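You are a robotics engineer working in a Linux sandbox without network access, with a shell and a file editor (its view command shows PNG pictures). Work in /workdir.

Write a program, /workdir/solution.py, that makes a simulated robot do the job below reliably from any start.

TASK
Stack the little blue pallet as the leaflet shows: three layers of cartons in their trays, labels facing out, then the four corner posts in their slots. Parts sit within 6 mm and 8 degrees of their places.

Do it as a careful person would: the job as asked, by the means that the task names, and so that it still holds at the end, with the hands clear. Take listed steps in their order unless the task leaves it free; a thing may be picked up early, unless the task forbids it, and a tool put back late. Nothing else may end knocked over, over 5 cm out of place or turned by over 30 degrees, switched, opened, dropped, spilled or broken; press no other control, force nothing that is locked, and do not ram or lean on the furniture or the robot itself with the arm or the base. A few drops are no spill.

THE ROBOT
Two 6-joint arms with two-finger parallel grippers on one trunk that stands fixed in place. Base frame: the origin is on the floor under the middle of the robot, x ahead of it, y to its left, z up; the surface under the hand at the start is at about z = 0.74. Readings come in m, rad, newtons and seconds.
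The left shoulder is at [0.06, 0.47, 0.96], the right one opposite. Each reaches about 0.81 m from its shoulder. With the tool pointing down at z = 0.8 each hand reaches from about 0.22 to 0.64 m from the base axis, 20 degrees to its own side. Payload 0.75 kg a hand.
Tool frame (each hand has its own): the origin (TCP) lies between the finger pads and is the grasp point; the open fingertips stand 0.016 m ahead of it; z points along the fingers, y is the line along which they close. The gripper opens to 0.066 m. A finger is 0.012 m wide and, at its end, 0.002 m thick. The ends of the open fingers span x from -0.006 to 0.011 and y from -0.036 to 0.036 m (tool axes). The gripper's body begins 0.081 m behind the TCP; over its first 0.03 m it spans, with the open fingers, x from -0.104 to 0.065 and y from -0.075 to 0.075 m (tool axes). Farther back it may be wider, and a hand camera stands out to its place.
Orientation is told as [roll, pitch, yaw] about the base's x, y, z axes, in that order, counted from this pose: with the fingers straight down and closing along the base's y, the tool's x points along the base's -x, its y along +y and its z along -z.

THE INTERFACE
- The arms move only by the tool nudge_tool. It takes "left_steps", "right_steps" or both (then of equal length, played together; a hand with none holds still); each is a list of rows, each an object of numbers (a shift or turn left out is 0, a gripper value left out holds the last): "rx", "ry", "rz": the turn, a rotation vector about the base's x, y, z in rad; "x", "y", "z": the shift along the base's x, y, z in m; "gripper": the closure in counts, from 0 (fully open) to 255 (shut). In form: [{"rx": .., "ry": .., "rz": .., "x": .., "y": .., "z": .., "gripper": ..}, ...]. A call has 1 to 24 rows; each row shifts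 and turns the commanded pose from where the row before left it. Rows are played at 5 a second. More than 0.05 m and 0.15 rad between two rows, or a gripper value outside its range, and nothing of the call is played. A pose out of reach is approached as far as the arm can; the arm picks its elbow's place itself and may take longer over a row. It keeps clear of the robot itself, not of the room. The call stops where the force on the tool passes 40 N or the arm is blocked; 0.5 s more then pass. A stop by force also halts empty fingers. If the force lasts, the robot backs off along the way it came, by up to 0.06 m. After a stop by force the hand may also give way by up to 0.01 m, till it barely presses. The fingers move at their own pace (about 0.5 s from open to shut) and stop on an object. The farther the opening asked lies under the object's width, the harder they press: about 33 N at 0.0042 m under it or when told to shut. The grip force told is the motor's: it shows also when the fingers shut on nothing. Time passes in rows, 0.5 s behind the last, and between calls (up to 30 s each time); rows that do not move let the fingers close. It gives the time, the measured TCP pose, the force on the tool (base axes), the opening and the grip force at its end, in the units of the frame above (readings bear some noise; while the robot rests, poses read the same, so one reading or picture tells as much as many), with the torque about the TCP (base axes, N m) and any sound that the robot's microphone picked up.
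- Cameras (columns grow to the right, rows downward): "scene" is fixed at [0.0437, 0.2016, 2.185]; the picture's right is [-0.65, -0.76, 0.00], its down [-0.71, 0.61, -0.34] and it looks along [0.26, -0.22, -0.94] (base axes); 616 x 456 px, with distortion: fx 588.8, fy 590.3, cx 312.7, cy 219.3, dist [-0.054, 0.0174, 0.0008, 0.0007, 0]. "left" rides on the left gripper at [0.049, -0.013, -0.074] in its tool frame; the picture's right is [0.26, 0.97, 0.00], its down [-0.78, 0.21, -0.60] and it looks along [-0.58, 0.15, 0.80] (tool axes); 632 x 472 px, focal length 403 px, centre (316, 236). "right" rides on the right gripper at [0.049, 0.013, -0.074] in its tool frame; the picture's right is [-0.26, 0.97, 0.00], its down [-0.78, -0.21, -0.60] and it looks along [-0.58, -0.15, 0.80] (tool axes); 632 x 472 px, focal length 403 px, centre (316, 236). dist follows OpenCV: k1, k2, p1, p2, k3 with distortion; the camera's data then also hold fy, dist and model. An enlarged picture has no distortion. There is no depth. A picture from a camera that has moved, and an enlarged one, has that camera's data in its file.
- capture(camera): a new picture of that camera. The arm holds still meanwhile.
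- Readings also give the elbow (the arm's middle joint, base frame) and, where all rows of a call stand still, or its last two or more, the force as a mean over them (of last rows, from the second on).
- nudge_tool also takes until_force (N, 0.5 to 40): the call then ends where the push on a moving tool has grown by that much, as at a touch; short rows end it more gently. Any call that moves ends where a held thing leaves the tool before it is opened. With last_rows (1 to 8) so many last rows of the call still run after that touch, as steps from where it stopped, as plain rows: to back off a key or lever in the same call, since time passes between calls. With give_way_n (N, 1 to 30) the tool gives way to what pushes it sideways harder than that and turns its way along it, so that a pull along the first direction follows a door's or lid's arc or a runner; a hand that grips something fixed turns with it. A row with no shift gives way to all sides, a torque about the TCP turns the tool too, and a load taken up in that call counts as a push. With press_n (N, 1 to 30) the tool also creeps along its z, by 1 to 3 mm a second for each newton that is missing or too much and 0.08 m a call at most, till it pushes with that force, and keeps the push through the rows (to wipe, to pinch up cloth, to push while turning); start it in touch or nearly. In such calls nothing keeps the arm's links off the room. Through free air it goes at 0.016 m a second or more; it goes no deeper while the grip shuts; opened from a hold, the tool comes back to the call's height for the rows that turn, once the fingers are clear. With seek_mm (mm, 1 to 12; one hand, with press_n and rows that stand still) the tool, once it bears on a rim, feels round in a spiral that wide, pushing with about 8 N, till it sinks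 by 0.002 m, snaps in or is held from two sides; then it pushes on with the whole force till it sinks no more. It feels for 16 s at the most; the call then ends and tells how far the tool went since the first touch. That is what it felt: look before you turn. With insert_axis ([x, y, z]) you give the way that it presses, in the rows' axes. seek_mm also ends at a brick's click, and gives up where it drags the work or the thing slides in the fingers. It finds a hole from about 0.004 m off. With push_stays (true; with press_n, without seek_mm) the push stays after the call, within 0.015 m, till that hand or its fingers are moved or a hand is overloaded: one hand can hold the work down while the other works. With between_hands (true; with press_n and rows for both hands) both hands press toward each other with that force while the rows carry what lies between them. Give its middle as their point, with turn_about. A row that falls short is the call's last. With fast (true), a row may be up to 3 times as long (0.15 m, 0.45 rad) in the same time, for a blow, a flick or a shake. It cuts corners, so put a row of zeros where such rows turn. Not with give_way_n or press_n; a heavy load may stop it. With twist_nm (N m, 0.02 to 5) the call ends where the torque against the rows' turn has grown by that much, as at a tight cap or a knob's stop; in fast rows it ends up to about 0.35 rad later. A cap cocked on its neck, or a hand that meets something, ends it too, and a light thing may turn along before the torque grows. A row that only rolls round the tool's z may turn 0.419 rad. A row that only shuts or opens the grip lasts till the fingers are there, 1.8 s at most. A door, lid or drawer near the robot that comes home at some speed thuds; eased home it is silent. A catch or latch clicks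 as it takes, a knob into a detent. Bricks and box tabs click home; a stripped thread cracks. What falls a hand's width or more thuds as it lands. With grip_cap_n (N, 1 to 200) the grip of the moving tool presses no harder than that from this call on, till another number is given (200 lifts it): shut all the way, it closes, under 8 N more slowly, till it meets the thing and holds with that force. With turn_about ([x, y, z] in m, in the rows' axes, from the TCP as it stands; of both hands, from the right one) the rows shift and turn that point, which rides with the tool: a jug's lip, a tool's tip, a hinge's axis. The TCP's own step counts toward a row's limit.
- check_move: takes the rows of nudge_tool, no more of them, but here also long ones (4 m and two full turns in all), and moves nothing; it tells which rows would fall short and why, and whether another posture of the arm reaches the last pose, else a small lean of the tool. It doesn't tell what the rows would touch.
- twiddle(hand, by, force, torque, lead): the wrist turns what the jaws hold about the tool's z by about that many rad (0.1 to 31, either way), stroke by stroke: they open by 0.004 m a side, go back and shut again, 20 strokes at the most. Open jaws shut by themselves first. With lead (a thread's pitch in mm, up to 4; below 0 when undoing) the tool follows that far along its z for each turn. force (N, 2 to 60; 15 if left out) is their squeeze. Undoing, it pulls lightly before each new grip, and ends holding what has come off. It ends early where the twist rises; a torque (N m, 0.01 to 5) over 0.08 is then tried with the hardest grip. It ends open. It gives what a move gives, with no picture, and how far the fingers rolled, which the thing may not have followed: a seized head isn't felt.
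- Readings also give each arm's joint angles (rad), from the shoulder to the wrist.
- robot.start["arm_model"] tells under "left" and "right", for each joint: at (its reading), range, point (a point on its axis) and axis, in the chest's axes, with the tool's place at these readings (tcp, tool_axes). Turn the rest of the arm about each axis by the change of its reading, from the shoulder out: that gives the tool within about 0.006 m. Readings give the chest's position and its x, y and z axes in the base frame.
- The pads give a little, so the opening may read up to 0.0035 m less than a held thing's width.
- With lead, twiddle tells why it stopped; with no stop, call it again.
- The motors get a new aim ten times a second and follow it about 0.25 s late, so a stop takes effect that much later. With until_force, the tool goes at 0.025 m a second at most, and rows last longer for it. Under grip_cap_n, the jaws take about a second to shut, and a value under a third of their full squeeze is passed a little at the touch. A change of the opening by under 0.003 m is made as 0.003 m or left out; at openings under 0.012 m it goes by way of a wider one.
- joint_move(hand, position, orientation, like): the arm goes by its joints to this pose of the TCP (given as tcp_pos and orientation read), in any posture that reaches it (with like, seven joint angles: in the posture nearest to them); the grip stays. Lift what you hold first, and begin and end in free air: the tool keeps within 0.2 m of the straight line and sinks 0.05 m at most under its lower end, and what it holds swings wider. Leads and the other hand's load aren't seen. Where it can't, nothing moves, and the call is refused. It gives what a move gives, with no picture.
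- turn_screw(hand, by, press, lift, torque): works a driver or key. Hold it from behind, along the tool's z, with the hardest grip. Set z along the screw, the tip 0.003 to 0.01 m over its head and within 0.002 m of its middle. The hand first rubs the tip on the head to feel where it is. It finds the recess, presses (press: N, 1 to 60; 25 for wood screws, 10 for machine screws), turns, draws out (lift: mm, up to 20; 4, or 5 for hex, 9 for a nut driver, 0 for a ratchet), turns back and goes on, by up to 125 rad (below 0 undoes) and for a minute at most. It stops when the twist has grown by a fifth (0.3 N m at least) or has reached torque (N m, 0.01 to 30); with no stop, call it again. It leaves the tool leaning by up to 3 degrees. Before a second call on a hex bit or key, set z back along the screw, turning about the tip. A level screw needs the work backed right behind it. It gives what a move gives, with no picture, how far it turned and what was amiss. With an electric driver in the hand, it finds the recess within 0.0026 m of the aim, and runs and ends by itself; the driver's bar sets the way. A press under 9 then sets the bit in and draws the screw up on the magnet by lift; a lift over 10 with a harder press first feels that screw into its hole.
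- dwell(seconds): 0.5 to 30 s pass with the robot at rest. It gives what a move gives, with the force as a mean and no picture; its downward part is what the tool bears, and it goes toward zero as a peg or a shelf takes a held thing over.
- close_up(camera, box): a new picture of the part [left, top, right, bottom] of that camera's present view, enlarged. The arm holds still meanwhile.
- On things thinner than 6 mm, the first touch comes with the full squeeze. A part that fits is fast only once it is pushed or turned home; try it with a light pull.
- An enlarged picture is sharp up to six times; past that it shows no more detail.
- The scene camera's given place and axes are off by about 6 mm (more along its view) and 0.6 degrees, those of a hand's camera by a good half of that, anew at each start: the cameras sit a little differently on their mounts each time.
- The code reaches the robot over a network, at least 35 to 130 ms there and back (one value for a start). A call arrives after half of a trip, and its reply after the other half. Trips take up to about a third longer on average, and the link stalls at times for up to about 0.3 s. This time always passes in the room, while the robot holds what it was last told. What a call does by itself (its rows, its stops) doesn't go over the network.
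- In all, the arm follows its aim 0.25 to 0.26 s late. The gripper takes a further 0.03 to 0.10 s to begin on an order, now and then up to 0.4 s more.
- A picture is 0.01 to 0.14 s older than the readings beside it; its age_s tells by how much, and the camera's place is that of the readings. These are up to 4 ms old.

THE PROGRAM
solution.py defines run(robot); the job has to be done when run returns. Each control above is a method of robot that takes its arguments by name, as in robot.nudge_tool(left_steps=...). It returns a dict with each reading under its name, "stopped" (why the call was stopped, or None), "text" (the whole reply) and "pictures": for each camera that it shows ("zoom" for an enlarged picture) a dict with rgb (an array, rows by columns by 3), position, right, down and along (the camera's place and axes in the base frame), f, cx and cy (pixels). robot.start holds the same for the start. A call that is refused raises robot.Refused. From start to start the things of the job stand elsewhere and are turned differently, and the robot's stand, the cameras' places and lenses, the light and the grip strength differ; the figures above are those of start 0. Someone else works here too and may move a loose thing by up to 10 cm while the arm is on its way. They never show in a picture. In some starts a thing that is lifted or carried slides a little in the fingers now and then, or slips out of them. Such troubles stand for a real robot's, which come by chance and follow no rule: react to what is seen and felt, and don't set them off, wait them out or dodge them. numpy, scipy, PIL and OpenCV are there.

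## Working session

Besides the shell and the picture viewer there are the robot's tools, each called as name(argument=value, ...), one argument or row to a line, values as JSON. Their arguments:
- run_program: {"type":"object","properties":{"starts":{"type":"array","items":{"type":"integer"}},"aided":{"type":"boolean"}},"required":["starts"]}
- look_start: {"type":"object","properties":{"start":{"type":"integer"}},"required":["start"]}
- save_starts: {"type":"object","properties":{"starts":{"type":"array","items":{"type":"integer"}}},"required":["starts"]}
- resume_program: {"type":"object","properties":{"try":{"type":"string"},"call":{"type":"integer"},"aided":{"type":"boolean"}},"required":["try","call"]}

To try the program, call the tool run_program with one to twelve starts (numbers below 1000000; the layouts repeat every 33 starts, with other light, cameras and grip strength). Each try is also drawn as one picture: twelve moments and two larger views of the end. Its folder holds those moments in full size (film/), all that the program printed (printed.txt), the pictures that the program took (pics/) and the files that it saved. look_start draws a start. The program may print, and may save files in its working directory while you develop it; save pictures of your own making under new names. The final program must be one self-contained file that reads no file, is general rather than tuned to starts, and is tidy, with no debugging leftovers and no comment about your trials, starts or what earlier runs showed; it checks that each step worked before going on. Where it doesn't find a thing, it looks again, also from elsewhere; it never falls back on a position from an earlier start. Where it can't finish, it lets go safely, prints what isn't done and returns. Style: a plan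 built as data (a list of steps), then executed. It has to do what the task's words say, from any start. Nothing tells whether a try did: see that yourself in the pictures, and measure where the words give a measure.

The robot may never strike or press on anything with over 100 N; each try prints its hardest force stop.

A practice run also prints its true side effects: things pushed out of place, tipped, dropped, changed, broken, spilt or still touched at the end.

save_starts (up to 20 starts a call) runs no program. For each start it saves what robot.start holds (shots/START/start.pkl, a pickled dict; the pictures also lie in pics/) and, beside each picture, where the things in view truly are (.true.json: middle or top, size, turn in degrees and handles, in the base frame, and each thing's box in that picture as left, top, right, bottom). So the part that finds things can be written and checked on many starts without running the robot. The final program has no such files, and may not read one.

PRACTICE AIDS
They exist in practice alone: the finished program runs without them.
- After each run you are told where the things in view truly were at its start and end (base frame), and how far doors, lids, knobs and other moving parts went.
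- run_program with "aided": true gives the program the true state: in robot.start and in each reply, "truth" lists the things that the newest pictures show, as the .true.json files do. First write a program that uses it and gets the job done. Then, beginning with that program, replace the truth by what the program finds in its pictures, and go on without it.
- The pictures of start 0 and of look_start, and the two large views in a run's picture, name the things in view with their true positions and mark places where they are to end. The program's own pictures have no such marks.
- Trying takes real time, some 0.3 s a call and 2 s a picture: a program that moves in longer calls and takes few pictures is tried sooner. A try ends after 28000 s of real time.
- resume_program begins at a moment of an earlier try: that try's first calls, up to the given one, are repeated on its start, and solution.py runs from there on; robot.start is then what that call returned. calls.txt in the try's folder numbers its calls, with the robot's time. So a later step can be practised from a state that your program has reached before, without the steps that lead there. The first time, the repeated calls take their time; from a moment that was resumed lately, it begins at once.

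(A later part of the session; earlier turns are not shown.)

```bash
cd /workdir; cat src/05_arm.py src/06_cell.py
```

```text
# ---------------------------------------------------------------- moving a soft arm

SAG = np.array([[0, -0.2, -0.5, 0, -0.1, 0], [0, -0.11, 0, 0, 0, 0]]) * DEG
FRICTION = np.array([[0.13, 0.35, 0.42, 0.13, 0.12, 0.14], [0, 0.06, 0, 0, 0, 0]]) * DEG
ROW_SHIFT, ROW_TURN, CALL_ROWS = 0.049, 0.148, 24
BRISK, CAREFUL, GENTLE = 0.044, 0.018, 0.007
PARKED = np.array([-0.68, -0.27, 1.81, 0, 1.61, 0])
DRAWN_IN = np.array([0.7, -1.0, 2.4, 0, 1.4, 0])
RISES = np.array([[0, -1, 0, 0, 0.8, 0], [0, -1, 0, 0, 0, 0], [0, -1, 0.8, 0, 0.2, 0]])


class Arm(Node):
    """An arm: its node holds the offsets between the joints' readings and their true angles.

    Its parent is the true place of the shoulder; the camera's mount and what it holds are its children.
    """

    def __init__(self, belief, robot, hand):
        self.robot, self.hand, self.offsets = robot, hand, np.zeros(6)
        shoulder = Node(belief, None, SHOULDERS[hand], doubt(5, 3, 0.35, 0.2))
        super().__init__(belief, shoulder, None, np.full(6, 2.2 * DEG))
        self.mount = Node(belief, self, camera_mount(hand), doubt(4, 4, 0.4, 0.4))
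        self.camera = Node(belief, self.mount, shift(), doubt(0.15, 0.15, 0.03, 0.03))
        self.read(robot.start)
        self.aim, self.adrift = tool_pose(hand, self.reading), True
        self.extra_lag = np.zeros((2, 6))
        self.held = self.grasp = self.mat_tint = None

    def joints(self):
        return self.reading + self.offsets

    def frames(self, joints):
        return link_frames(self.hand, joints, self.parent.local)

    def pose(self):
        return self.frames(self.joints())[-1]

    def own_twists(self):
        return np.array([adjoint(frame)[:, 3 + axis] * (HANDS[self.hand] if axis == Z else 1)
                         for frame, (axis, _) in zip(self.frames(self.joints()), JOINTS)]).T

    def correct(self, step):
        self.offsets = self.offsets + step

    def solve(self, tools, reach=REACH):
        """True joint angles for tool poses, and which of the poses can be reached."""
        joints, span = solve_joints(self.hand, SHOULDERS[self.hand] @ inverse(self.parent.local) @ tools)
        return joints, (span < reach) & ((joints > JOINT_LOW) & (joints < JOINT_HIGH)).all(-1)

    def reach(self, *tools):
        """True joint angles for the first of some tool poses that is within reach."""
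        joints, reached = self.solve(np.array(tools), FULL_STRETCH)
        if not reached.any():
            raise Setback(f"a pose is out of the {self.hand} arm's reach")
        return joints[reached.argmax()]

    def balls(self, joints, opening, load=None):
        """Centres and radii of balls that cover the arm and a load, given as points in the tool frame."""
        frames = self.frames(joints)
        points = np.vstack([*finger_points(opening)] + ([] if load is None else [load]))
        hand = np.vstack([np.c_[points, np.zeros(len(points))], hand_balls(self.hand)])
        link = grid((0,), (0,), np.linspace(0, 0.3, 7))
        centres = [carry(frames[-1], hand[:, :3]), carry(frames[1], link), carry(frames[2], link)]
        return np.concatenate(centres, -2), np.r_[hand[:, 3], np.full(2 * len(link), 0.042)]

    def load(self):
        return None if self.held is None else carry(self.held.local, OUTLINES[self.held.kind])

    def read(self, reply):
        rotation = Rotation.from_euler("xyz", reply[self.hand + "_orientation"]).as_matrix()
        self.reading = solve_joints(self.hand, compose(rotation, reply[self.hand + "_tcp_pos"]) @ DOWN)[0]
        self.opening = reply[self.hand + "_finger_gap"]

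    def lag(self, reading, direction):
        """How far the motors' aim must lead the joints, for directions of travel from -1 to 1."""
        frames, shoulder = link_frames(self.hand, reading), SHOULDERS[self.hand]
        torque = 8 * apart(frames[2], shoulder) + 12 * apart(frames[3], shoulder)
        terms = np.stack([np.ones_like(torque), torque], -1)
        learned = (self.extra_lag[0] * (1 - direction) + self.extra_lag[1] * (1 + direction)) / 2
        return terms @ SAG + terms @ FRICTION * direction + learned

    def play(self, aims, opening=None):
        rows = []
        for aim in aims:
            move = aim[:3, 3] - self.aim[:3, 3]
            spin = Rotation.from_matrix(aim[:3, :3] @ self.aim[:3, :3].T).as_rotvec()
            parts = int(max(norm(move) / ROW_SHIFT, norm(spin) / ROW_TURN)) + 1
            values = np.round(np.r_[move, spin] / parts, 9).tolist()
            rows += [dict(zip(("x", "y", "z", "rx", "ry", "rz"), values)) for _ in range(parts)]
            self.aim = aim
        if opening is not None:
            rows = rows or [{}]
            rows[0]["gripper"] = 255 if opening == 0 else float(np.clip((66.2 - opening / MM) / 0.26, 0, 255))
        calls = -(-len(rows) // CALL_ROWS)
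        for part in np.array_split(np.array(rows), calls):
            reply = self.robot.nudge_tool(**{self.hand + "_steps": list(part)})
            self.read(reply)
            if reply["stopped"]:
                self.aim, self.adrift = tool_pose(self.hand, self.reading), True
                raise Setback(f"the {self.hand} arm was stopped: {reply['stopped']}")

    def grip(self, opening):
        self.play([], opening)

    def follow(self, waypoints, pace=BRISK, opening=None, free=True):
        """Goes through true joint angles, leading each joint by its lag, and relaxes at the end."""
        if self.adrift:
            self.anchor()
        corners = np.vstack([self.reading, np.reshape(waypoints, (-1, 6)) - self.offsets])
        fine = np.vstack([np.linspace(a, b, 8, endpoint=False) for a, b in zip(corners, corners[1:])] + [corners[-1]])
        tools = tool_pose(self.hand, fine)
        turns = Rotation.from_matrix(tools[1:, :3, :3] @ tools[:-1, :3, :3].transpose(0, 2, 1)).magnitude()
        effort = np.maximum(norm(np.diff(tools[:, :3, 3], axis=0), axis=1), turns * ROW_SHIFT / ROW_TURN) / pace
        progress = np.r_[0, np.cumsum(effort + 1e-9)]
        speeds = [0.6] + [1] * int(np.ceil(progress[-1] - 1.3)) + [0.5, 0.2] if progress[-1] > 0.5 else [1]
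        marks = np.cumsum(speeds) / np.sum(speeds) * progress[-1]
        path = np.array([np.interp(marks, progress, joint) for joint in fine.T]).T
        directions = [np.zeros(6)]
        for move in np.diff(np.vstack([self.reading, path]), axis=0):
            directions.append(np.clip(directions[-1] + move / (0.08 * DEG), -1, 1))
        last = directions[-1]
        path, directions = np.vstack([path, path[-1], path[-1]]), np.array(directions[1:] + [last, 0 * last])
        self.play(tool_pose(self.hand, path + self.lag(path, directions)), opening)
        self.adrift |= free and norm((tools[-1] - tool_pose(self.hand, self.reading))[:3, 3]) > 0.012
        if free and not self.adrift:
            short = np.clip(path[-1] - self.reading, -0.7 * DEG, 0.7 * DEG)
            self.extra_lag = np.clip(self.extra_lag + 0.3 * short * [last < -0.99, last > 0.99], -2 * DEG, 2 * DEG)

    def anchor(self):
        """Makes the commanded pose known again, without moving the arm."""
        reading = self.reading + self.lag(self.reading, 0)
        self.aim = tool_pose(self.hand, reading)
        angles = Rotation.from_matrix((self.aim @ DOWN)[:3, :3]).as_euler("xyz")
        try:
            self.read(self.robot.joint_move(hand=self.hand, position=self.aim[:3, 3].tolist(),
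                                            orientation=angles.tolist(), like=np.insert(reading, 2, 0).tolist()))
            self.adrift = False
        except self.robot.Refused:
            self.aim = tool_pose(self.hand, self.reading)

    def glide(self, tools, pace=CAREFUL, opening=None, free=True):
        """Goes in straight lines through tool poses."""
        corners = [self.pose(), *np.reshape(tools, (-1, 4, 4))]
        for tool in corners[1:]:
            self.reach(tool)
        line = np.concatenate([between(a, b, 3) for a, b in zip(corners, corners[1:])])
        self.follow(self.solve(line)[0], pace, opening, free)

    def rise(self, height):
        """Goes straight up or, at full stretch, up about the shoulder."""
        joints, reached = self.solve(shift(z=height) @ self.pose(), FULL_STRETCH)
        self.follow(joints if reached else self.joints() + RISES[0] * height / 0.5, CAREFUL)

    def miss(self, tool, points):
        return norm(carry(self.pose(), points) - carry(tool, points), axis=1).max()

    def settle(self, tool, tolerance, points=FINGERTIP[None], tries=4):
        """Corrects the pose until points of the tool frame are within a tolerance of their places."""
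        for _ in range(tries):
            if self.miss(tool, points) < tolerance:
                break
            self.glide(tool)
        return self.miss(tool, points)

    def photograph(self, box=None):
        if box is None:
            picture = self.robot.capture(camera=self.hand)["pictures"][self.hand]
        else:
            picture = self.robot.close_up(camera=self.hand, box=box)["pictures"]["zoom"]
        rotation = (camera_pose(picture) @ inverse(camera_mount(self.hand)))[:3, :3]
        self.reading = solve_joints(self.hand, compose(rotation, tool_pose(self.hand, self.reading)[:3, 3]))[0]
        self.loosen(np.full(6, 0.02 * DEG))
        self.camera.attach(self.mount, shift(), doubt(0.15, 0.15, 0.03, 0.03))
        view = View(picture, self.camera)
        for finger in finger_points(self.opening):
            view.hide_hull(carry(self.pose(), finger), 10)
        self.mat_tint = view.mat_tint() if self.mat_tint is None else self.mat_tint
        view.classify(self.mat_tint)
        return view


# ---------------------------------------------------------------- the cell: what is where, and how to get there

ON_TABLE = doubt(2, 0.3, 0.15, 2)
ANYWHERE = doubt(60, 0.3, 0.15, 20)
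DISTURBED = doubt(4, 0.3, 0.3, 4)
SWING = np.array([3, 3, 3, 5, 5, 0]) * DEG


def post_seat(corner, inset, floor):
    return turn(Z, corner * QUARTER) @ shift(inset * MM, inset * MM, floor * MM)


def around(body, radius=0.14):
    return [(middle - radius, middle + radius) for middle in body.centre()[:2]]


def slanted_sides(arm, pose):
    """Directions from which an arm can see a thing across its corners, the easiest first."""
    toward = (SHOULDERS[arm.hand] - pose)[:3, 3]
    bearing = np.arctan2(toward[Y], toward[X])
    bearing -= wrap(bearing - heading(pose) - QUARTER / 2, QUARTER)
    return [(turn(Z, bearing + quarters * QUARTER) @ turn(Y, slant))[:3, Z]
            for quarters, slant in ((0, 0.6), (1, 0.55), (-1, 0.55), (0, 0.2))]


class Cell:
    """The arms, the cameras and the parts, with the means to look at them and travel among them."""

    def __init__(self, robot):
        self.robot, self.belief = robot, Belief()
        self.arms = {hand: Arm(self.belief, robot, hand) for hand in HANDS}
        self.scene_picture, self.mat_tint = robot.start["pictures"]["scene"], None
        self.overhead = Node(self.belief, None, camera_pose(self.scene_picture), doubt(7, 14, 0.7, 0.7))
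        self.bodies = [Body(self.belief, kind, None, shift(), ANYWHERE)
                       for kind, count in INVENTORY.items() for _ in range(count)]
        for body in self.bodies:
            body.lost = True
        self.pallet, self.leaflet, self.rack = self.bodies[:3]
        self.bodies += [Body(self.belief, "post", self.rack, post_seat(corner, 41, RACK_FLOOR), doubt(1.2, 0.5, 1, 4))
                        for corner in range(4)]

    def present(self, without=()):
        return [body for body in self.bodies if body not in without and not any(b.lost for b in body.column())]

    def missing(self):
        return [body for body in self.bodies if body.lost]

    def fallen(self):
        """What has to be righted, from the top down."""
        return sorted(filter(Body.stance, self.present()), key=lambda body: -body.centre()[Z])

    def load(self):
        """What is on the pallet, from the top down."""
        load = [body for body in self.present([self.pallet]) if self.pallet in body.column()]
        return sorted(load, key=lambda body: -body.pose()[Z, 3])

    def bears(self, body):
        return any(other.parent is body for other in self.bodies)

    def top_layer(self):
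        """The uppermost tray and its cartons."""
        trays = [body for body in self.load() if body.kind == "tray"][:1]
        return trays + [body for body in self.load() if body.parent in trays]

    def buried(self, body):
        """Whether a body lies under a tray, where it moves only with the pallet."""
        return body.kind != "post" and body in self.load() and body not in self.top_layer()

    def lose(self, body):
        """Gives up the place of a body and, unless it is the pallet or the rack, of what rests on it."""
        for other in self.bodies:
            if other.parent is body and body.kind in STANCES:
                self.lose(other)
        body.attach(None, flattened(body.pose()), ANYWHERE)
        body.lost, body.strayed, body.label = True, True, 0.0

    def scene(self, without=()):
        return [(body.shape, body.pose()) for body in self.present(without)]

    def obstacles(self, without=(), extra=()):
        """What the arms must keep clear of. What is lost from sight may still be where it last was."""
        bodies = [body for body in self.bodies if body not in without and not body.in_hand()]
        return Obstacles([(body.shape, body.pose()) for body in bodies] + list(extra))

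    # Seeing

    def match(self, view, body, guess=None, max_reach=60):
        spread = self.belief.spread(view.camera, body) + np.diag(doubt(0.2, 0.2, 0.15, 0.15) ** 2)
        return view.match(body.shape, body.pose(), spread, self.scene([body]), guess, max_reach)

    def accept(self, view, body, match):
        seen = inverse(view.camera.pose()) @ match.pose
        if match.surprise > 30:
            surprise = np.abs(twist_of(inverse(body.pose()) @ match.pose))
            body.loosen(surprise * (1 if body.stance() else [1, 1, 0.3, 0.3, 0.3, 1]), shift())
        temper = inverse(np.eye(6) + match.information @ np.diag(doubt(0.12, 0.15, 0.12, 0.08) ** 2))
        self.belief.update(view.camera, body, seen, temper @ match.information, temper @ match.pull)
        body.lost, body.misses = False, 0

    def vacancy(self, view, body, pose):
        return view.vacancy(body.shape, pose, self.scene([body]))

    def measure(self, view, body, guess=None, max_reach=60, least_share=0.55, least_length=0.04):
        """Corrects the estimate by one body; False if it is plainly not there, None if that can't be told."""
        match = self.match(view, body, guess, max_reach)
        if match is None or match.surprise > 12 and self.buried(body):
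            return None
        if self.vacancy(view, body, match.pose) > 0.15:
            return False
        pinned = match.support > 0.2 or body.in_hand() and body.kind != "post"
        if match.share > least_share and match.length > least_length and pinned:
< truncated lines 295-311 >
...self.buried(part):
                part.loosen(DISTURBED * 0.6 ** depth)
        if self.measure(view, body, max_reach=90, **demands):
            return True
        self.belief.covariance = covariance
        return False

    def confirm(self, view, body):
        """Measures a body that matters now, allowing for a poorly known camera or a small push."""
        if self.measure(view, body, max_reach=90):
            return True
        if body.parent is None and body.shape.probes and not body.stance():
            guesses = self.guesses(view, body.kind, around(body, 0.07), [body], 0.5)
            if guesses and self.measure(view, body, body.nearest_twin(guesses[0])):
                return True
        return self.reconsider(view, body)

    def review(self, view):
        """Measures what shows of the pallet and its load, allowing for a push; returns the parts found."""
        found = []
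        for body in filter(view.frames, [self.pallet, *self.load()]):
            outcome = self.measure(view, body, max_reach=50)
            if outcome is False and (body is self.pallet or not self.bears(body) and not self.buried(body)):
                outcome = self.reconsider(view, body, least_share=0.72, least_length=0.1)
            found += [body] * bool(outcome)
        return found

    def remeasure(self, view, done=()):
        """Measures everything else that the picture shows, and reads the labels in it."""
        eye, measured = view.camera.pose()[:3, 3], list(done)
        for body in sorted(self.present(done), key=lambda b: (b is not self.pallet, norm(b.centre() - eye))):
            if view.frames(body) and not body.in_hand():
                outcome = self.measure(view, body, max_reach=16)
                measured += [body] * bool(outcome)
                if outcome is False and body.parent is None:
                    body.misses += body.kind in ("tray", *CARTONS)
                    if body.misses > 1 or self.vacancy(view, body, body.pose()) > 0.25:
                        self.lose(body)
        for body in measured:
            self.read(view, body)

    def read(self, view, body):
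        if body.kind in CARTONS:
            label, upside = view.label_evidence(body.pose(), self.scene())
            body.label, body.upside = body.label + label, body.upside + upside
            if body.upside <= -LABEL_SURE and body.parent is None:
                body.turn_over()

    def study(self, view, done=()):
        self.remeasure(view, done)
        self.discover(view)

    def discover(self, view):
        """Looks for whatever is lost."""
        for kind in INVENTORY:
            lost = [body for body in self.missing() if body.kind == kind]
            least = 0.5 if kind == "pallet" and self.bears(self.pallet) else 0.68
            for guess in self.guesses(view, kind, MAT, least=least) if lost else []:
                body = min(lost, key=lambda b: apart(b.pose(), guess), default=None)
                if body is not None and self.adopt(view, body, guess):
                    lost.remove(body)

    def adopt(self, view, body, guess):
        """Tries a rough pose for a lost body and keeps it if the edges agree."""
        last, best = body.pose(), None
        quarters = (0, 1) if body is self.pallet and not self.bears(body) else (0,)
        guesses = [body.nearest_twin(guess) @ turn(Z, k * QUARTER) for k in quarters]
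        body.lost = False
        for guess in guesses:
            body.attach(None, guess, ANYWHERE)
            match = self.match(view, body, guess, 90)
            if match and match.support > 0.2 and match.length > 0.04 and match.share > (best.share if best else 0.62):
                best = match
        body.attach(None, last if best is None else flattened(best.pose), ANYWHERE)
        if best is None:
            body.lost = True
        else:
            self.accept(view, body, best)
            self.read(view, body)
        return not body.lost

    def overhead_view(self, area):
        whole = View(self.scene_picture, self.overhead)
        pixels = whole.project(grid(*area, (TABLE, TABLE + 0.1)))[0]
        box = np.r_[np.clip(pixels.min(0), 0, whole.size - 40), np.clip(pixels.max(0), 40, whole.size)]
        view = View(self.robot.close_up(camera="scene", box=box.astype(int).tolist())["pictures"]["zoom"], self.overhead)
        for arm in self.arms.values():
            centres, radii = arm.balls(arm.joints(), arm.opening)
            view.hide_balls(centres, radii + 0.018)
        self.mat_tint = view.mat_tint() if self.mat_tint is None else self.mat_tint
        view.classify(self.mat_tint)
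        return view

    def look(self, arm, body=None):
        """Takes a picture with a hand's camera; tells whether a body is where it was thought to be."""
        view = arm.photograph()
        found = body is not None and self.confirm(view, body)
        self.study(view, [body] * found)
        return found

    # Travelling

    def clearance(self, arm, joints, obstacles):
        return obstacles.clearance(*arm.balls(joints, arm.opening, arm.load()))

    def route(self, arm, goal):
        """The lowest way, straight in the joints but for a rise at either end, that keeps clear of everything."""
        obstacles, start = self.obstacles(), arm.joints()
        wanted = min(0.025, 0.8 * self.clearance(arm, np.array([start, goal]), obstacles).min())
        ends = []
        for end in (start, goal):
            ends.append([(0, end, 1.0)])
            for lift, (k, rise) in itertools.product((0.1, 0.2, 0.35, 0.55), enumerate(RISES)):
                via = np.clip(end + lift * rise, JOINT_LOW, JOINT_HIGH)
                room = self.clearance(arm, np.linspace(end, via, 7), obstacles).min()
                ends[-1] += [(lift + 0.15 * k, via, room - wanted)] * int(room > wanted)
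        best = -np.inf, None
        for first, last in sorted(itertools.product(*ends), key=lambda pair: pair[0][0] + pair[1][0])[:120]:
            room = self.clearance(arm, np.linspace(first[1], last[1], 30), obstacles)
            margin = min(room.min() - wanted, room[4:-4].min() - min(0.025, 2 * wanted))
            best = max(best, (margin, [first[1], last[1], goal]), key=lambda pair: pair[0])
            if margin >= 0:
                break
        if best[0] + wanted < min(0.002, wanted - 0.002):
            raise Setback(f"the {arm.hand} arm finds no clear way")
        return best[1]

    def disengage(self, arm):
        """Edges away from whatever the hand or its load is close to, in a straight line or by a swing of the joints."""
        obstacles, parts = self.obstacles(), np.linspace(0.1, 1, 7)
        if self.clearance(arm, arm.joints(), obstacles) > (0.007 if arm.held is None else 0.013):
            return
        steps = grid((0, -1, 1), (0, -1, 1), (1, 0))
        steps = 0.035 * steps[steps.any(1)] / norm(steps[steps.any(1)], axis=1, keepdims=True)
        lines, reached = arm.solve(shift(*steps.T[..., None] * parts) @ arm.pose(), FULL_STRETCH)
        swings = arm.joints() + grid(*[(0, -1, 1)] * 5, (0,))[:, None] * parts[:, None] * SWING
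        swings = swings[((swings > JOINT_LOW) & (swings < JOINT_HIGH))[:, -1].all(1) & ~reached.all()]
        ways = np.concatenate([lines[reached.all(1)], swings])
        if len(ways):
            room = np.minimum(self.clearance(arm, ways, obstacles), 0.016)
            merit = room.mean(1) + 2 * room.min(1) + 0.05 * tool_pose(arm.hand, ways[:, -1])[:, Z, 3]
            arm.follow(ways[merit.argmax()], CAREFUL)

    def travel(self, arm, goal, opening=None):
        for other in self.arms.values():
            if other is not arm:
                self.park(other)
        for _ in range(2):
            self.disengage(arm)
            arm.follow(self.route(arm, goal), BRISK, opening)
            if not arm.adrift:
                break

    def park(self, arm, posture=PARKED):
        if np.abs(arm.joints() - posture).max() > 0.15:
            self.disengage(arm)
            arm.follow(self.route(arm, posture))

    def park_both(self, posture=PARKED):
        for arm in self.arms.values():
            self.park(arm, posture)

    def viewpoint(self, arm, point, distance, sides, subject):
        """Joint angles from which a point shows between the fingers, if possible from one of some directions."""
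        sight = np.array([-0.4, -0.11 * HANDS[arm.hand], 0.91])
        tools = np.array([fingers_at((0, 0, 0), *angles) for angles in
                          grid(np.arange(0, 360, 20), (-40, -20, 0, 20, 40), (-25, 0, 25)) * DEG])
        lines = tools[:, :3, :3] @ sight
        tools[:, :3, 3] = point - distance * lines - tools[:, :3, :3] @ arm.mount.local[:3, 3]
        joints, reached = arm.solve(tools)
        astray = np.arccos(np.clip((-lines @ np.transpose([(0, 0, 1)] if sides is None else sides)).max(1), -1, 1))
        cost = astray + 0.2 * np.abs(joints - arm.joints()).max(1) + 0.3 * np.arccos(np.clip(-tools[:, 2, 2], -1, 1))
        obstacles = self.obstacles()
        scene = self.scene([arm.held, *(body for body in self.bodies if subject in body.column())])
        for k in [k for k in np.argsort(cost) if reached[k]]:
            free = cast(point - distance * lines[k], lines[k][None], scene)[0][0] > distance - 0.045
            if free and self.clearance(arm, joints[k], obstacles) > 0.035:
                return joints[k]
        return None

    def face(self, arm, point, distance, sides=None, subject=None):
        """Brings a hand's camera to look at a point, which may lie within a subject; tells whether there was a way."""
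        for stretch in (1, 1.3, 1.7, 2.2):
            joints = self.viewpoint(arm, point, distance * stretch, sides, subject)
            if joints is not None:
                self.travel(arm, joints, None if arm.held else WIDE_OPEN)
                return True
        return False

    def inspect(self, arm, body, distance=0.24, sides=None):
        return self.face(arm, body.centre(), distance, sides, body.column()[-1]) and self.look(arm, body)

    def nearer_arm(self, body):
        return self.arms["left" if body.centre()[Y] > 0 else "right"]

    # Taking stock

    def glance(self):
        self.study(self.overhead_view(((0.22, 1.0), (-0.66, 0.66))))

    def survey_from_above(self):
        for posture in (PARKED, DRAWN_IN):
            self.park_both(posture)
            self.glance()
            for middle in (0, -0.38, 0.38):
                self.study(self.overhead_view(((0.24, 0.84), (middle - 0.3, middle + 0.3))))
            if not self.missing():
                break

    def sweep(self):
        """Looks over the whole mat with the hands' cameras for as long as something is lost."""
        for distance, y, x in grid((0.4, 0.28), (-0.08, -0.3, -0.52, 0.1, 0.3, 0.5), (0.38, 0.62)):
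            arm = self.arms["left" if y > 0 else "right"]
            if self.missing() and self.face(arm, np.array([x, y, TABLE]), distance):
                self.look(arm)

    def track_down(self, body):
        """Looks from above and from three sides for a part that may have tumbled."""
        views, kind = [], body.kind

        def use(view):
            self.remeasure(view, self.review(view))
            view.freeze()
            views.append(view)
            found = rough_poses(views, kind, self.scene(), body.pose())
            return found, carry(found[0], OUTLINES[kind]).mean(0) if found else body.centre()

        self.park_both(DRAWN_IN)
        roughs, middle = use(self.overhead_view(around(body, 0.3)))
        arm = self.arms["left" if middle[Y] > 0 else "right"]
        for side in slanted_sides(arm, upright(*middle[:2], RANDOM.uniform(0, QUARTER)))[:3]:
            if self.face(arm, middle, 0.33, [side], self.pallet):
                roughs, middle = use(arm.photograph())
        share, pose = traced_pose(views, kind, self.scene(), roughs)
        if share > 0.55:
            body.attach(None, pose, ON_TABLE)
            if body.stance() == len(STANCES[kind]):
                body.loosen(0.4 * vagueness(kind), shift(*OUTLINES[kind].mean(0)))
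            body.lost, body.upside = False, 0.0
            if not any(self.inspect(arm, body, distance) for distance in (0.22, 0.3) if not body.lost):
                self.lose(body)

    def search(self):
        """Looks for what is lost: near its last place, from above, in any attitude, and then all over."""
        for body in self.missing():
            arm = self.nearer_arm(body)
            if body.lost and body.strayed and self.face(arm, np.r_[body.centre()[:2], TABLE + 0.02], 0.33):
                self.look(arm)
        if self.missing():
            self.survey_from_above()
        for body in self.missing():
            if body.lost and body.strayed and body.kind in STANCES:
                self.track_down(body)
        self.sweep()
        for body in self.bodies:
            body.searched = body.lost

    def calibrate(self, arm):
        """Learns an arm's errors from several views of the pallet and of the larger things on its side."""
        marks = [body for body in self.present() if body.kind in ("pallet", "tray", "rack")
                 and (body is self.pallet or self.nearer_arm(body) is arm)]
        marks.sort(key=lambda body: body is self.rack)
        if not any(self.inspect(arm, body, 0.38) for body in marks):
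            return False
        for k, body in enumerate(marks + marks[:1]):
            bearing = (2.2 * k + 1.6) * HANDS[arm.hand]
            self.inspect(arm, body, 0.28, [(0.5 * np.cos(bearing), 0.5 * np.sin(bearing), 0.87)])
        return True

    def survey_stack(self, arm):
        """Looks at the stack aslant until the pallet and the top layer have been seen; what never shows is lost."""
        wanted, seen, views = [self.pallet, *self.top_layer()], [], 0
        middle = np.mean([body.centre() for body in wanted], 0) * 0.7 + self.pallet.centre() * 0.3
        for side in slanted_sides(arm, self.pallet.pose()):
            if set(wanted) - set(seen) and self.face(arm, middle, middle[Z] - TABLE + 0.23, [side], self.pallet):
                view = arm.photograph()
                found = self.review(view)
                self.study(view, found)
                seen, views = seen + found, views + 1
        gone = set(wanted) - {part for body in seen for part in body.column()} if views > 1 else ()
        for body in [body for body in gone if body.parent not in gone]:
            self.lose(body)

    def read_label(self, carton):
        for distance, up in ((0.22, 0.7), (0.3, 0.8), (0.2, 0.55)):
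            if carton.is_read() or carton.lost:
                break
            ways = (1, -1) if abs(carton.label) < LABEL_SURE else (np.sign(carton.label),)
            sides = np.outer(ways, np.sqrt(1 - up ** 2) * carton.pose()[:3, Y]) + [0, 0, up]
            self.inspect(self.nearer_arm(carton), carton, distance, sides / norm(sides, axis=1, keepdims=True))
        return carton.is_read()
```

```bash
cd /workdir; cat src/07_planner.py
```

```text
# ---------------------------------------------------------------- choosing hand, grasp and place

Grasp = namedtuple("Grasp", "tool square width opening cost rough press", defaults=[0.0])
Handling = namedtuple("Handling", "grasps hover")
Move = namedtuple("Move", "cost arm body grasp target")
Stroke = namedtuple("Stroke", "cost arm body tools opening")
STAND_OFF = shift(z=-0.055)
DRAG_PRESS, TIPPING_LEVER = 12 * MM, 28 * MM


def finger_room(kind, tool, opening):
    """How far each open finger stays from a part while the hand comes in to a pose in the part's frame."""
    fingers = finger_points(opening, np.arange(15.5, -60, -2.5), 4)
    way = carry((tool @ shift(z=-np.linspace(0, 0.03, 4)))[:, None], fingers)
    return Obstacles([(SHAPES[kind], shift())], furniture=False).clearance(way).min(0)


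def carton_grasps():
    """Across the width. Rough ones only serve to fetch a far carton or to right a fallen one."""
    grasps = []
    for yaw, along, tilt in grid((0, 180), (0, -8, 8, -16, 16, -25, 25), (0, -12, 12, -24, 24, -36, 36, -50, 50)):
        point, cost = np.array([along, 0, 19 + abs(tilt) / 25]) * MM, abs(along) / 25 + (tilt / 24) ** 2
        square = fingers_at(point, yaw * DEG, tilt * DEG)
        grasps.append(Grasp(square, square, 44 * MM, 57 * MM, cost, False))
        if tilt in (0, 24, 36, 50) and abs(along) in (0, 25):
            for twist, skew in grid((0, -14, 14, -26, 26), (0, -12, 12, -22, 22))[1:]:
                tool = fingers_at(point, (yaw + twist) * DEG, tilt * DEG, skew * DEG)
                tool = tool @ shift(y=-np.subtract(*finger_room("brown", tool, WIDE_OPEN)) / 2)
                room = finger_room("brown", tool, WIDE_OPEN).min()
                awkward = 4 + (twist / 14) ** 2 + (skew / 10) ** 2 + 15 * MM / max(room, MM)
                grasps += [Grasp(tool, square, 44 * MM, WIDE_OPEN, cost + awkward, True)] * int(room > 2.5 * MM)
    for quarters, yaw, along, tilt in grid((1, 2, 3), (0, 180), (0, -25, 25), (0, -24, 24, -45, 45)):
        rolled = shift(z=CARTON_HEIGHT / 2 * MM) @ turn(X, quarters * QUARTER)
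        tool, width = rolled @ fingers_at((along * MM, 0, 0), yaw * DEG, tilt * DEG), 40 if quarters % 2 else 44
        grasps.append(Grasp(tool, tool, width * MM, 57 * MM, abs(along) / 25 + (tilt / 24) ** 2, True))
    return grasps


def tray_grasps():
    grasps = []
    for side, yaw, along, tilt in grid(range(4), (0, 180), (0, -25, 25, -48, 48), (0, -12, 12, -24, 24, -36, 36, -48, 48)):
        point = np.array([along, 69.25, 6.5 + 5 * np.sin(abs(tilt) * DEG)]) * MM
        tool = turn(Z, side * QUARTER) @ fingers_at(point, yaw * DEG, tilt * DEG)
        grasps.append(Grasp(tool, tool, 2.5 * MM, 20 * MM, abs(along) / 30 + (tilt / 24) ** 2, False))
    return [grasp for grasp in grasps if finger_room("tray", grasp.tool, grasp.opening).min() > 1 * MM]


def post_grasps():
    """By the top of either leg or, for a post that lies on its edges, across both. Rough ones do not insert it."""
    grasps, other_leg, other_finger = [], np.eye(4)[[1, 0, 2, 3]], np.diag([1, -1, 1, 1])

    def leaning(point, tilt, blind):
        return fingers_at(point * MM, 0, tilt * DEG) if blind else fingers_at(point * MM, np.pi, -tilt * DEG)

    for blind, tilt in grid((0, 1), (-44, -34, -24, -12, 0, 6, 12, 18, 24, 32, 40, 48, 60, 75, 90)):
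        backward, depth = max(-tilt, 0), -11.5 if tilt > 45 else -13.5 - 2.5 * blind
        first = leaning(np.array([depth - backward / 4.5, -1.5, POST_LENGTH - 12 + backward / 15]), tilt, blind)
        for tool in (first, other_leg @ first @ other_finger):
            grasps.append(Grasp(tool, tool, 3 * MM, 15 * MM, min(((tilt - 11) / 10) ** 2, 3 + abs(tilt) / 8),
                                bool(blind or not 0 <= tilt <= 24)))
    for blind, tilt in grid((0, 1), (50, 62, 76, 90)):
        tool = turn(Z, 225 * DEG) @ leaning(np.array([14.7 - 5 * np.cos(tilt * DEG), 0, POST_LENGTH - 16]), tilt, blind)
        grasps.append(Grasp(tool, tool, 31 * MM, 46 * MM, 10 + tilt / 8, True, 6 * MM))
    return [grasp for grasp in grasps if finger_room("post", grasp.tool, grasp.opening).min() > 0]


HANDLING = {"tray": Handling(tray_grasps(), 40 * MM), "post": Handling(post_grasps(), 33 * MM),
            **dict.fromkeys(CARTONS, Handling(carton_grasps(), 52 * MM))}


def present_grasp(body):
    tool = inverse(body.local)
    return body.parent.grasp._replace(tool=tool, square=tool)


def suits(grasp, stance):
    """Whether the hand is steep enough, or high enough above the table, to set a part down in a stance."""
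    tool = stance @ grasp.square
    return lean(tool @ DOWN) < (100 if tool[Z, 3] > 0.12 else 60) * DEG


class Planner:
    """Finds moves: a hand and a grasp that suit both where a part is and where it is to go."""

    def __init__(self, cell):
        self.cell, self.builder = cell, cell.arms["right"]
        self.way, self.failures, self.cleared = [], [], []

    def costs(self, arm, body, pose, grasps, extra=(), slack=0.0):
        """How awkward each grasp is with the body at a pose: infinite if out of reach or obstructed."""
        tools = pose @ np.array([grasp.tool for grasp in grasps])
        lifted = shift(z=HANDLING[body.kind].hover * np.array([[0], [0.3], [1]])) @ tools
        joints, reached = arm.solve(np.concatenate([lifted, [tools @ STAND_OFF]]), REACH + slack)
        costs = np.full(len(grasps), np.inf)
        obstacles = self.cell.obstacles([body], extra)
        for opening in {grasp.opening for grasp in grasps}:
            chosen = np.nonzero(reached.all(0) & [grasp.opening == opening for grasp in grasps])[0]
            if len(chosen):
                centres, radii = arm.balls(joints[:, chosen], opening)
                room = obstacles.clearance(centres, radii + 0.006 * (radii > 0), 0.02).min(0)
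                stretch = np.clip(1 - joints[:, chosen, 2].min(0) / 0.8, 0, 1)
                awkward = 2 * np.exp(-np.maximum(room, 0) / 0.004) + 2 * stretch
                costs[chosen] = np.where(room > 1.5 * MM - slack / 2, awkward, np.inf)
        for failure in self.failures:
            costs += 1.5 * (norm((tools - failure)[:, :3] * [0.05, 0.05, 0.05, 1], axis=(1, 2)) < 0.014)
        return costs

    @contextlib.contextmanager
    def trying(self, move):
        """If a move meets a setback, others are preferred to it from then on."""
        tools = [move.body.pose() @ move.grasp.tool, move.target @ move.grasp.square]
        try:
            yield
        except Setback:
            self.failures += tools
            raise

    def allows(self, arm, body, pose, grasp, slack=0.005):
        """Whether a grasp that was chosen before is still just about possible."""
        return np.isfinite(self.costs(arm, body, pose, [grasp], slack=slack)[0])

    def pick_ups(self, arm, body, rough):
        """The grasps by which an arm can take a body where it is, with their costs, best first."""
        grasps = [grasp for grasp in HANDLING[body.kind].grasps if rough or not grasp.rough]
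        costs = self.costs(arm, body, body.pose(), grasps) + [grasp.cost for grasp in grasps]
        return [(costs[k], grasps[k]) for k in np.argsort(costs) if np.isfinite(costs[k])]

    def direct(self, body, targets):
        """The building arm's best move straight to one of some equivalent poses, or None."""
        pick_ups, moves = self.pick_ups(self.builder, body, False), []
        for target in targets if pick_ups and not body.stance() else []:
            costs = self.costs(self.builder, body, target, [grasp for _, grasp in pick_ups])
            costs += [cost for cost, _ in pick_ups]
            moves.append(Move(costs.min(), self.builder, body, pick_ups[costs.argmin()][1], target))
        return cheapest(moves)

    def reserved(self):
        """What the pallet will sweep on its way to the working place, and the stack that will stand there."""
        return [(SHAPES["pallet"], pose) for pose in self.way] + [(TOWER, (self.way or [self.cell.pallet.pose()])[-1])]

    def free_spots(self, body, stance, keep_clear):
        """Poses on the table with room round them, and their costs: low where the building arm reaches well."""
        yaws = np.arange(0, 360, 30) * DEG
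        spots = upright(*grid(np.arange(0.305, 0.68, 0.025), np.arange(-0.58, 0.56, 0.025), yaws).T)
        outline = carry(stance, OUTLINES[body.kind])
        points = carry(spots, outline[outline[:, Z] < MM] + [0, 0, 0.01])
        taken = Obstacles(self.cell.scene([body]) + self.reserved() + list(keep_clear), furniture=False)
        wanted = 0.1 if body.kind == "post" else 0.04
        room = taken.clearance(points, limit=wanted)
        beyond = np.abs(apart(spots, SHOULDERS[self.builder.hand]) - 0.43) - 0.12
        cost = 25 * np.maximum(beyond, 0) + 2 * apart(spots, body.pose()) + 40 * (wanted - room)
        usable = (room > 0.018) & (points[..., X].min(1) > MAT[X][0] + 0.008) & (apart(spots, body.pose()) > 0.02)
        return spots[usable] @ stance, cost[usable]

    def stop_over(self, body, targets=(), keep_clear=()):
        """The best move to a free spot, in the best stance that can be had, or None. With targets, the spot must
        be a better start for them."""
        if body.in_hand():
            options, ranks = {body.parent: [(0, present_grasp(body))]}, STANCES[body.kind]
        else:
            options = {arm: self.pick_ups(arm, body, True) for arm in self.cell.arms.values()}
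            ranks = STANCES[body.kind][:body.stance() + 1]
        return first(cheapest(move for stance in rank for arm, pick_ups in options.items()
                              for move in self.moves_to(arm, body, pick_ups, stance, targets, keep_clear))
                     for rank in ranks)

    def moves_to(self, arm, body, pick_ups, stance, targets, keep_clear):
        """Some good moves of one arm that leave a body on the table in a stance."""
        pick_ups = [(cost, grasp) for cost, grasp in pick_ups if suits(grasp, stance)][:6]
        if not pick_ups:
            return
        squares = [grasp._replace(tool=grasp.square) for _, grasp in pick_ups]
        spots, costs = self.free_spots(body, stance, keep_clear)
        tools = raised(spots[:, None] @ np.array([square.tool for square in squares]), HANDLING[body.kind].hover)
        reached = arm.solve(tools, REACH - 0.004)[1].any(1)
        outlook, found = self.outlook(body, targets), 0
        limit = max(10, outlook(body.pose()) - 0.5) if targets else np.inf
        for k in [k for k in np.argsort(costs) if reached[k]][:150]:
            there = self.costs(arm, body, spots[k], squares) + [cost for cost, _ in pick_ups]
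            onward = outlook(spots[k]) if np.isfinite(there.min()) else np.inf
            if onward < limit:
                yield Move(there.min() + costs[k] + onward, arm, body, pick_ups[there.argmin()][1], spots[k])
                found += 1 if onward < 10 else 0.15
            if found >= 6:
                break

    def righting(self, body):
        """The best move that brings a fallen body nearer to standing upright, or None. A post has two tops."""
        def progress():
            move = self.stop_over(body)
            return move if move and stance_of(body.kind, move.target)[0] < body.stance() else None

        move = progress()
        if body.kind == "post":
            body.turn_over()
            other = progress()
            if cheapest([move, other]) is not move:
                return other
            body.turn_over()
        return move

    def outlook(self, body, targets):
        """A function that tells how hard it is to take a body on from a spot: under 10 if the builder can do it.

        Without targets the body is wanted later, when the stack may have grown."""
        grasps = [grasp for grasp in HANDLING[body.kind].grasps if not grasp.rough]
        own, tower = np.array([grasp.cost for grasp in grasps]), [] if targets else self.reserved()[-1:]
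        arrival = own + np.min([self.costs(self.builder, body, target, grasps) for target in targets] or [0], 0)

        def onward(spot):
            alone = (self.costs(self.builder, body, spot, grasps, tower, -0.005) + arrival).min()
            if np.isfinite(alone):
                return min(alone, 9)
            return 10 + min((self.costs(self.cell.arms["left"], body, spot, grasps, tower, -0.005) + own).min(), 10)

        return onward

    def within_grasp(self, body):
        return any(self.pick_ups(arm, body, True) for arm in self.cell.arms.values())

    def meeting_place(self):
        """The place clear of the stack and the fixtures that both hands reach best."""
        spots = upright(*grid(np.arange(0.33, 0.6, 0.02), np.arange(-0.3, 0.3, 0.02), (0,)).T)
        fixtures = [(body.shape, body.pose()) for body in (self.cell.rack, self.cell.leaflet)]
        room = Obstacles(self.reserved() + fixtures, furniture=False).clearance(spots[:, None, :3, 3], limit=0.09)
        return spots[np.argmin(np.maximum(*(apart(spots, shoulder) for shoulder in SHOULDERS.values())) - 5 * room)]

    def make_room(self, body):
        """The best move that clears the hand's way to a body or, if that is free, a place to hand it over; or None."""
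        if self.within_grasp(body):
            lane = [self.meeting_place()]
        else:
            toward = (SHOULDERS[self.cell.nearer_arm(body).hand] - body.pose())[:2, 3]
            lane = [shift(*distance * toward / norm(toward)) @ flattened(body.pose()) for distance in (0.08, 0, 0.16)]
        stay = [other for other in self.cell.load() if not body.stance() or self.cell.bears(other) or self.cell.buried(other)]
        near = [other for other in self.cell.present([body, *stay])
                if other.kind in HANDLING and apart(other.pose(), lane[0]) < 0.17]
        near.sort(key=lambda other: (self.cleared.count(other), apart(other.pose(), lane[0]) - 0.5 * other.centre()[Z]))
        move = first(self.stop_over(other, keep_clear=[(TOWER, pose) for pose in lane]) for other in near)
        self.cleared += [move.body] if move else []
        return move

    def footprint_gaps(self, shape, way, bodies):
        """Seen from above, how near a shape comes to each of some bodies on a way."""
        swept = Obstacles([(shape, pose) for pose in way], furniture=False)
        outlines = (carry(body.pose(), OUTLINES[body.kind]) * [1, 1, 0] + [0, 0, TABLE + 0.01] for body in bodies)
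        return np.array([swept.clearance(points, limit=0.1) for points in outlines])

    def blockers(self, way):
        """The loose things that the pallet would come near on a way, or None if a fixture is among them."""
        bodies = [body for body in self.cell.present([self.cell.pallet]) if body.parent is None]
        passing, final = (self.footprint_gaps(SHAPES["pallet"], poses, bodies) for poses in (way, way[-1:]))
        fixed = np.array([body.kind in ("rack", "leaflet") for body in bodies])
        near = np.where(fixed, (passing < 0.012) | (final < 0.06), (passing < 0.008) | (final < 0.018))
        return None if (near & fixed).any() else list(itertools.compress(bodies, near))

    def choose_way(self):
        """Picks a working place well within the building arm's reach, and the way there."""
        start, shoulder, options = self.cell.pallet.pose(), SHOULDERS[self.builder.hand], []
        x0, y0, yaw = start[X, 3], start[Y, 3], heading(start)
        for x, y in grid(np.arange(0.355, 0.54, 0.015), np.arange(-0.3, 0, 0.015)):
            goal = upright(x, y, yaw)
            radius, front = apart(goal, shoulder), carry(goal, OUTLINES["pallet"])[:, X].min()
            if not 0.43 < radius < 0.54 or front < MAT[X][0] + 0.005:
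                continue
            cramped = max(0.0, 0.09 - self.footprint_gaps(SHAPES["pallet"], [goal], [self.cell.rack])[0])
            for via in (goal, upright(x, y0, yaw), upright(x0, y, yaw)):
                way = [*between(start, via, 4), *between(via, goal, 4)]
                near = self.blockers(way)
                if near is not None:
                    cost = len(near) + sum(body.kind == "tray" for body in near) + 0.5 * (via is not goal)
                    cost += 6 * (apart(start, via) + apart(via, goal)) + 150 * cramped
                    options.append((cost + 30 * max(0, radius - 0.475) + 150 * max(0, radius - 0.5), way))
        if not options:
            raise GiveUp("there is no room for the pallet within reach")
        self.way = min(options, key=lambda option: option[0])[1]

    def stroke(self, body, goal):
        """The best way to draw a body to a goal with the finger pads pressed on its top, or None."""
        start, obstacles = body.pose(), self.cell.obstacles([body])
        travel = (goal - start)[:3, 3]
        ahead = travel / norm(travel)
        if body is self.cell.pallet:
            spots, opening = np.outer((0.03, 0.01, 0.045, 0.06), ahead), 0.05
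        else:
            spots, way = grid((0, -15, 15, -28, 28), (0, -8, 8, -14, 14)) * MM, ahead @ start[:3, :2]
            steady = (body.shape.high[0, :2] - spots * np.sign(way) > TIPPING_LEVER * np.abs(way)).all(1)
            spots, opening = spots[steady] @ start[:3, :2].T, 0.0
        top = start[:3, 3] + [0, 0, body.shape.high[:, Z].max()]
        along = shift(*np.outer(travel + 0.008 * ahead, np.linspace(0, 1, 5)))
        angles = grid(np.arange(0, 36, 5), (0, -10, 10, -20, 20, -30, 30, -45, 45)) * DEG
        costs = (20 * norm(spots - spots[0], axis=1)[:, None] + np.abs(angles).sum(1)).ravel()
        strokes = []
        for arm in self.cell.arms.values():
            outward = top - SHOULDERS[arm.hand][:3, 3]
            hands = [fingers_at(top + [0, 0, 0.005 * np.sin(tilt)], np.arctan2(outward[Y], outward[X]) + turned, tilt)
                     for tilt, turned in angles]
            tools = along @ (shift(*spots.T)[:, None] @ np.array(hands)).reshape(-1, 1, 4, 4)
            joints, reached = arm.solve(np.concatenate([tools, raised(tools[:, :1], 0.04)], 1))
            usable = reached.all(1) & arm.solve(raised(tools, -DRAG_PRESS))[1].all(1)
            total = costs + 3 * np.clip(1 - joints[..., 2].min(1) / 0.8, 0, 1) + (arm is not self.builder)
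            for k in [k for k in np.argsort(total) if usable[k]][:120]:
                if obstacles.clearance(*arm.balls(joints[k], opening)).min() > 0.009:
                    strokes.append(Stroke(total[k], arm, body, tools[k], opening))
                    break
        return cheapest(strokes)

    def draw_in(self, carton):
        """The best stroke that brings a far carton to where it can be taken, or at least nearer, or None."""
        start, others = carton.pose(), [body for body in self.cell.present([carton]) if body.parent is None]
        room = np.minimum(0.006, 0.8 * self.footprint_gaps(carton.shape, [start], others))
        plain = [grasp for grasp in HANDLING[carton.kind].grasps if not grasp.rough]
        options = []
        for length, bearing in grid((0.04, 0.07, 0.1, 0.14), np.arange(0, 360, 20) * DEG):
            goal = shift(length * np.cos(bearing), length * np.sin(bearing)) @ start
            far, was = (min(apart(pose, shoulder) for shoulder in SHOULDERS.values()) for pose in (goal, start))
            if far < was + 0.01 and (self.footprint_gaps(carton.shape, between(start, goal, 5), others) > room).all():
                taking = min((self.costs(arm, carton, goal, plain, slack=-0.008) + [grasp.cost for grasp in plain]).min()
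                             for arm in self.cell.arms.values())
                if np.isfinite(taking) or far < was - 0.02:
                    options.append((min(taking, 15) + 40 * (far - was) + 20 * length, goal))
        return first(self.stroke(carton, goal) for _, goal in sorted(options, key=lambda option: option[0]))


def cheapest(moves):
    return min((move for move in moves if move is not None and np.isfinite(move.cost)),
               key=lambda move: move.cost, default=None)


def first(options):
    return next((option for option in options if option is not None), None)


def first_move(moves):
    move = first(moves)
    if move is None:
        raise Setback("no hand can take the part")
    return move
```

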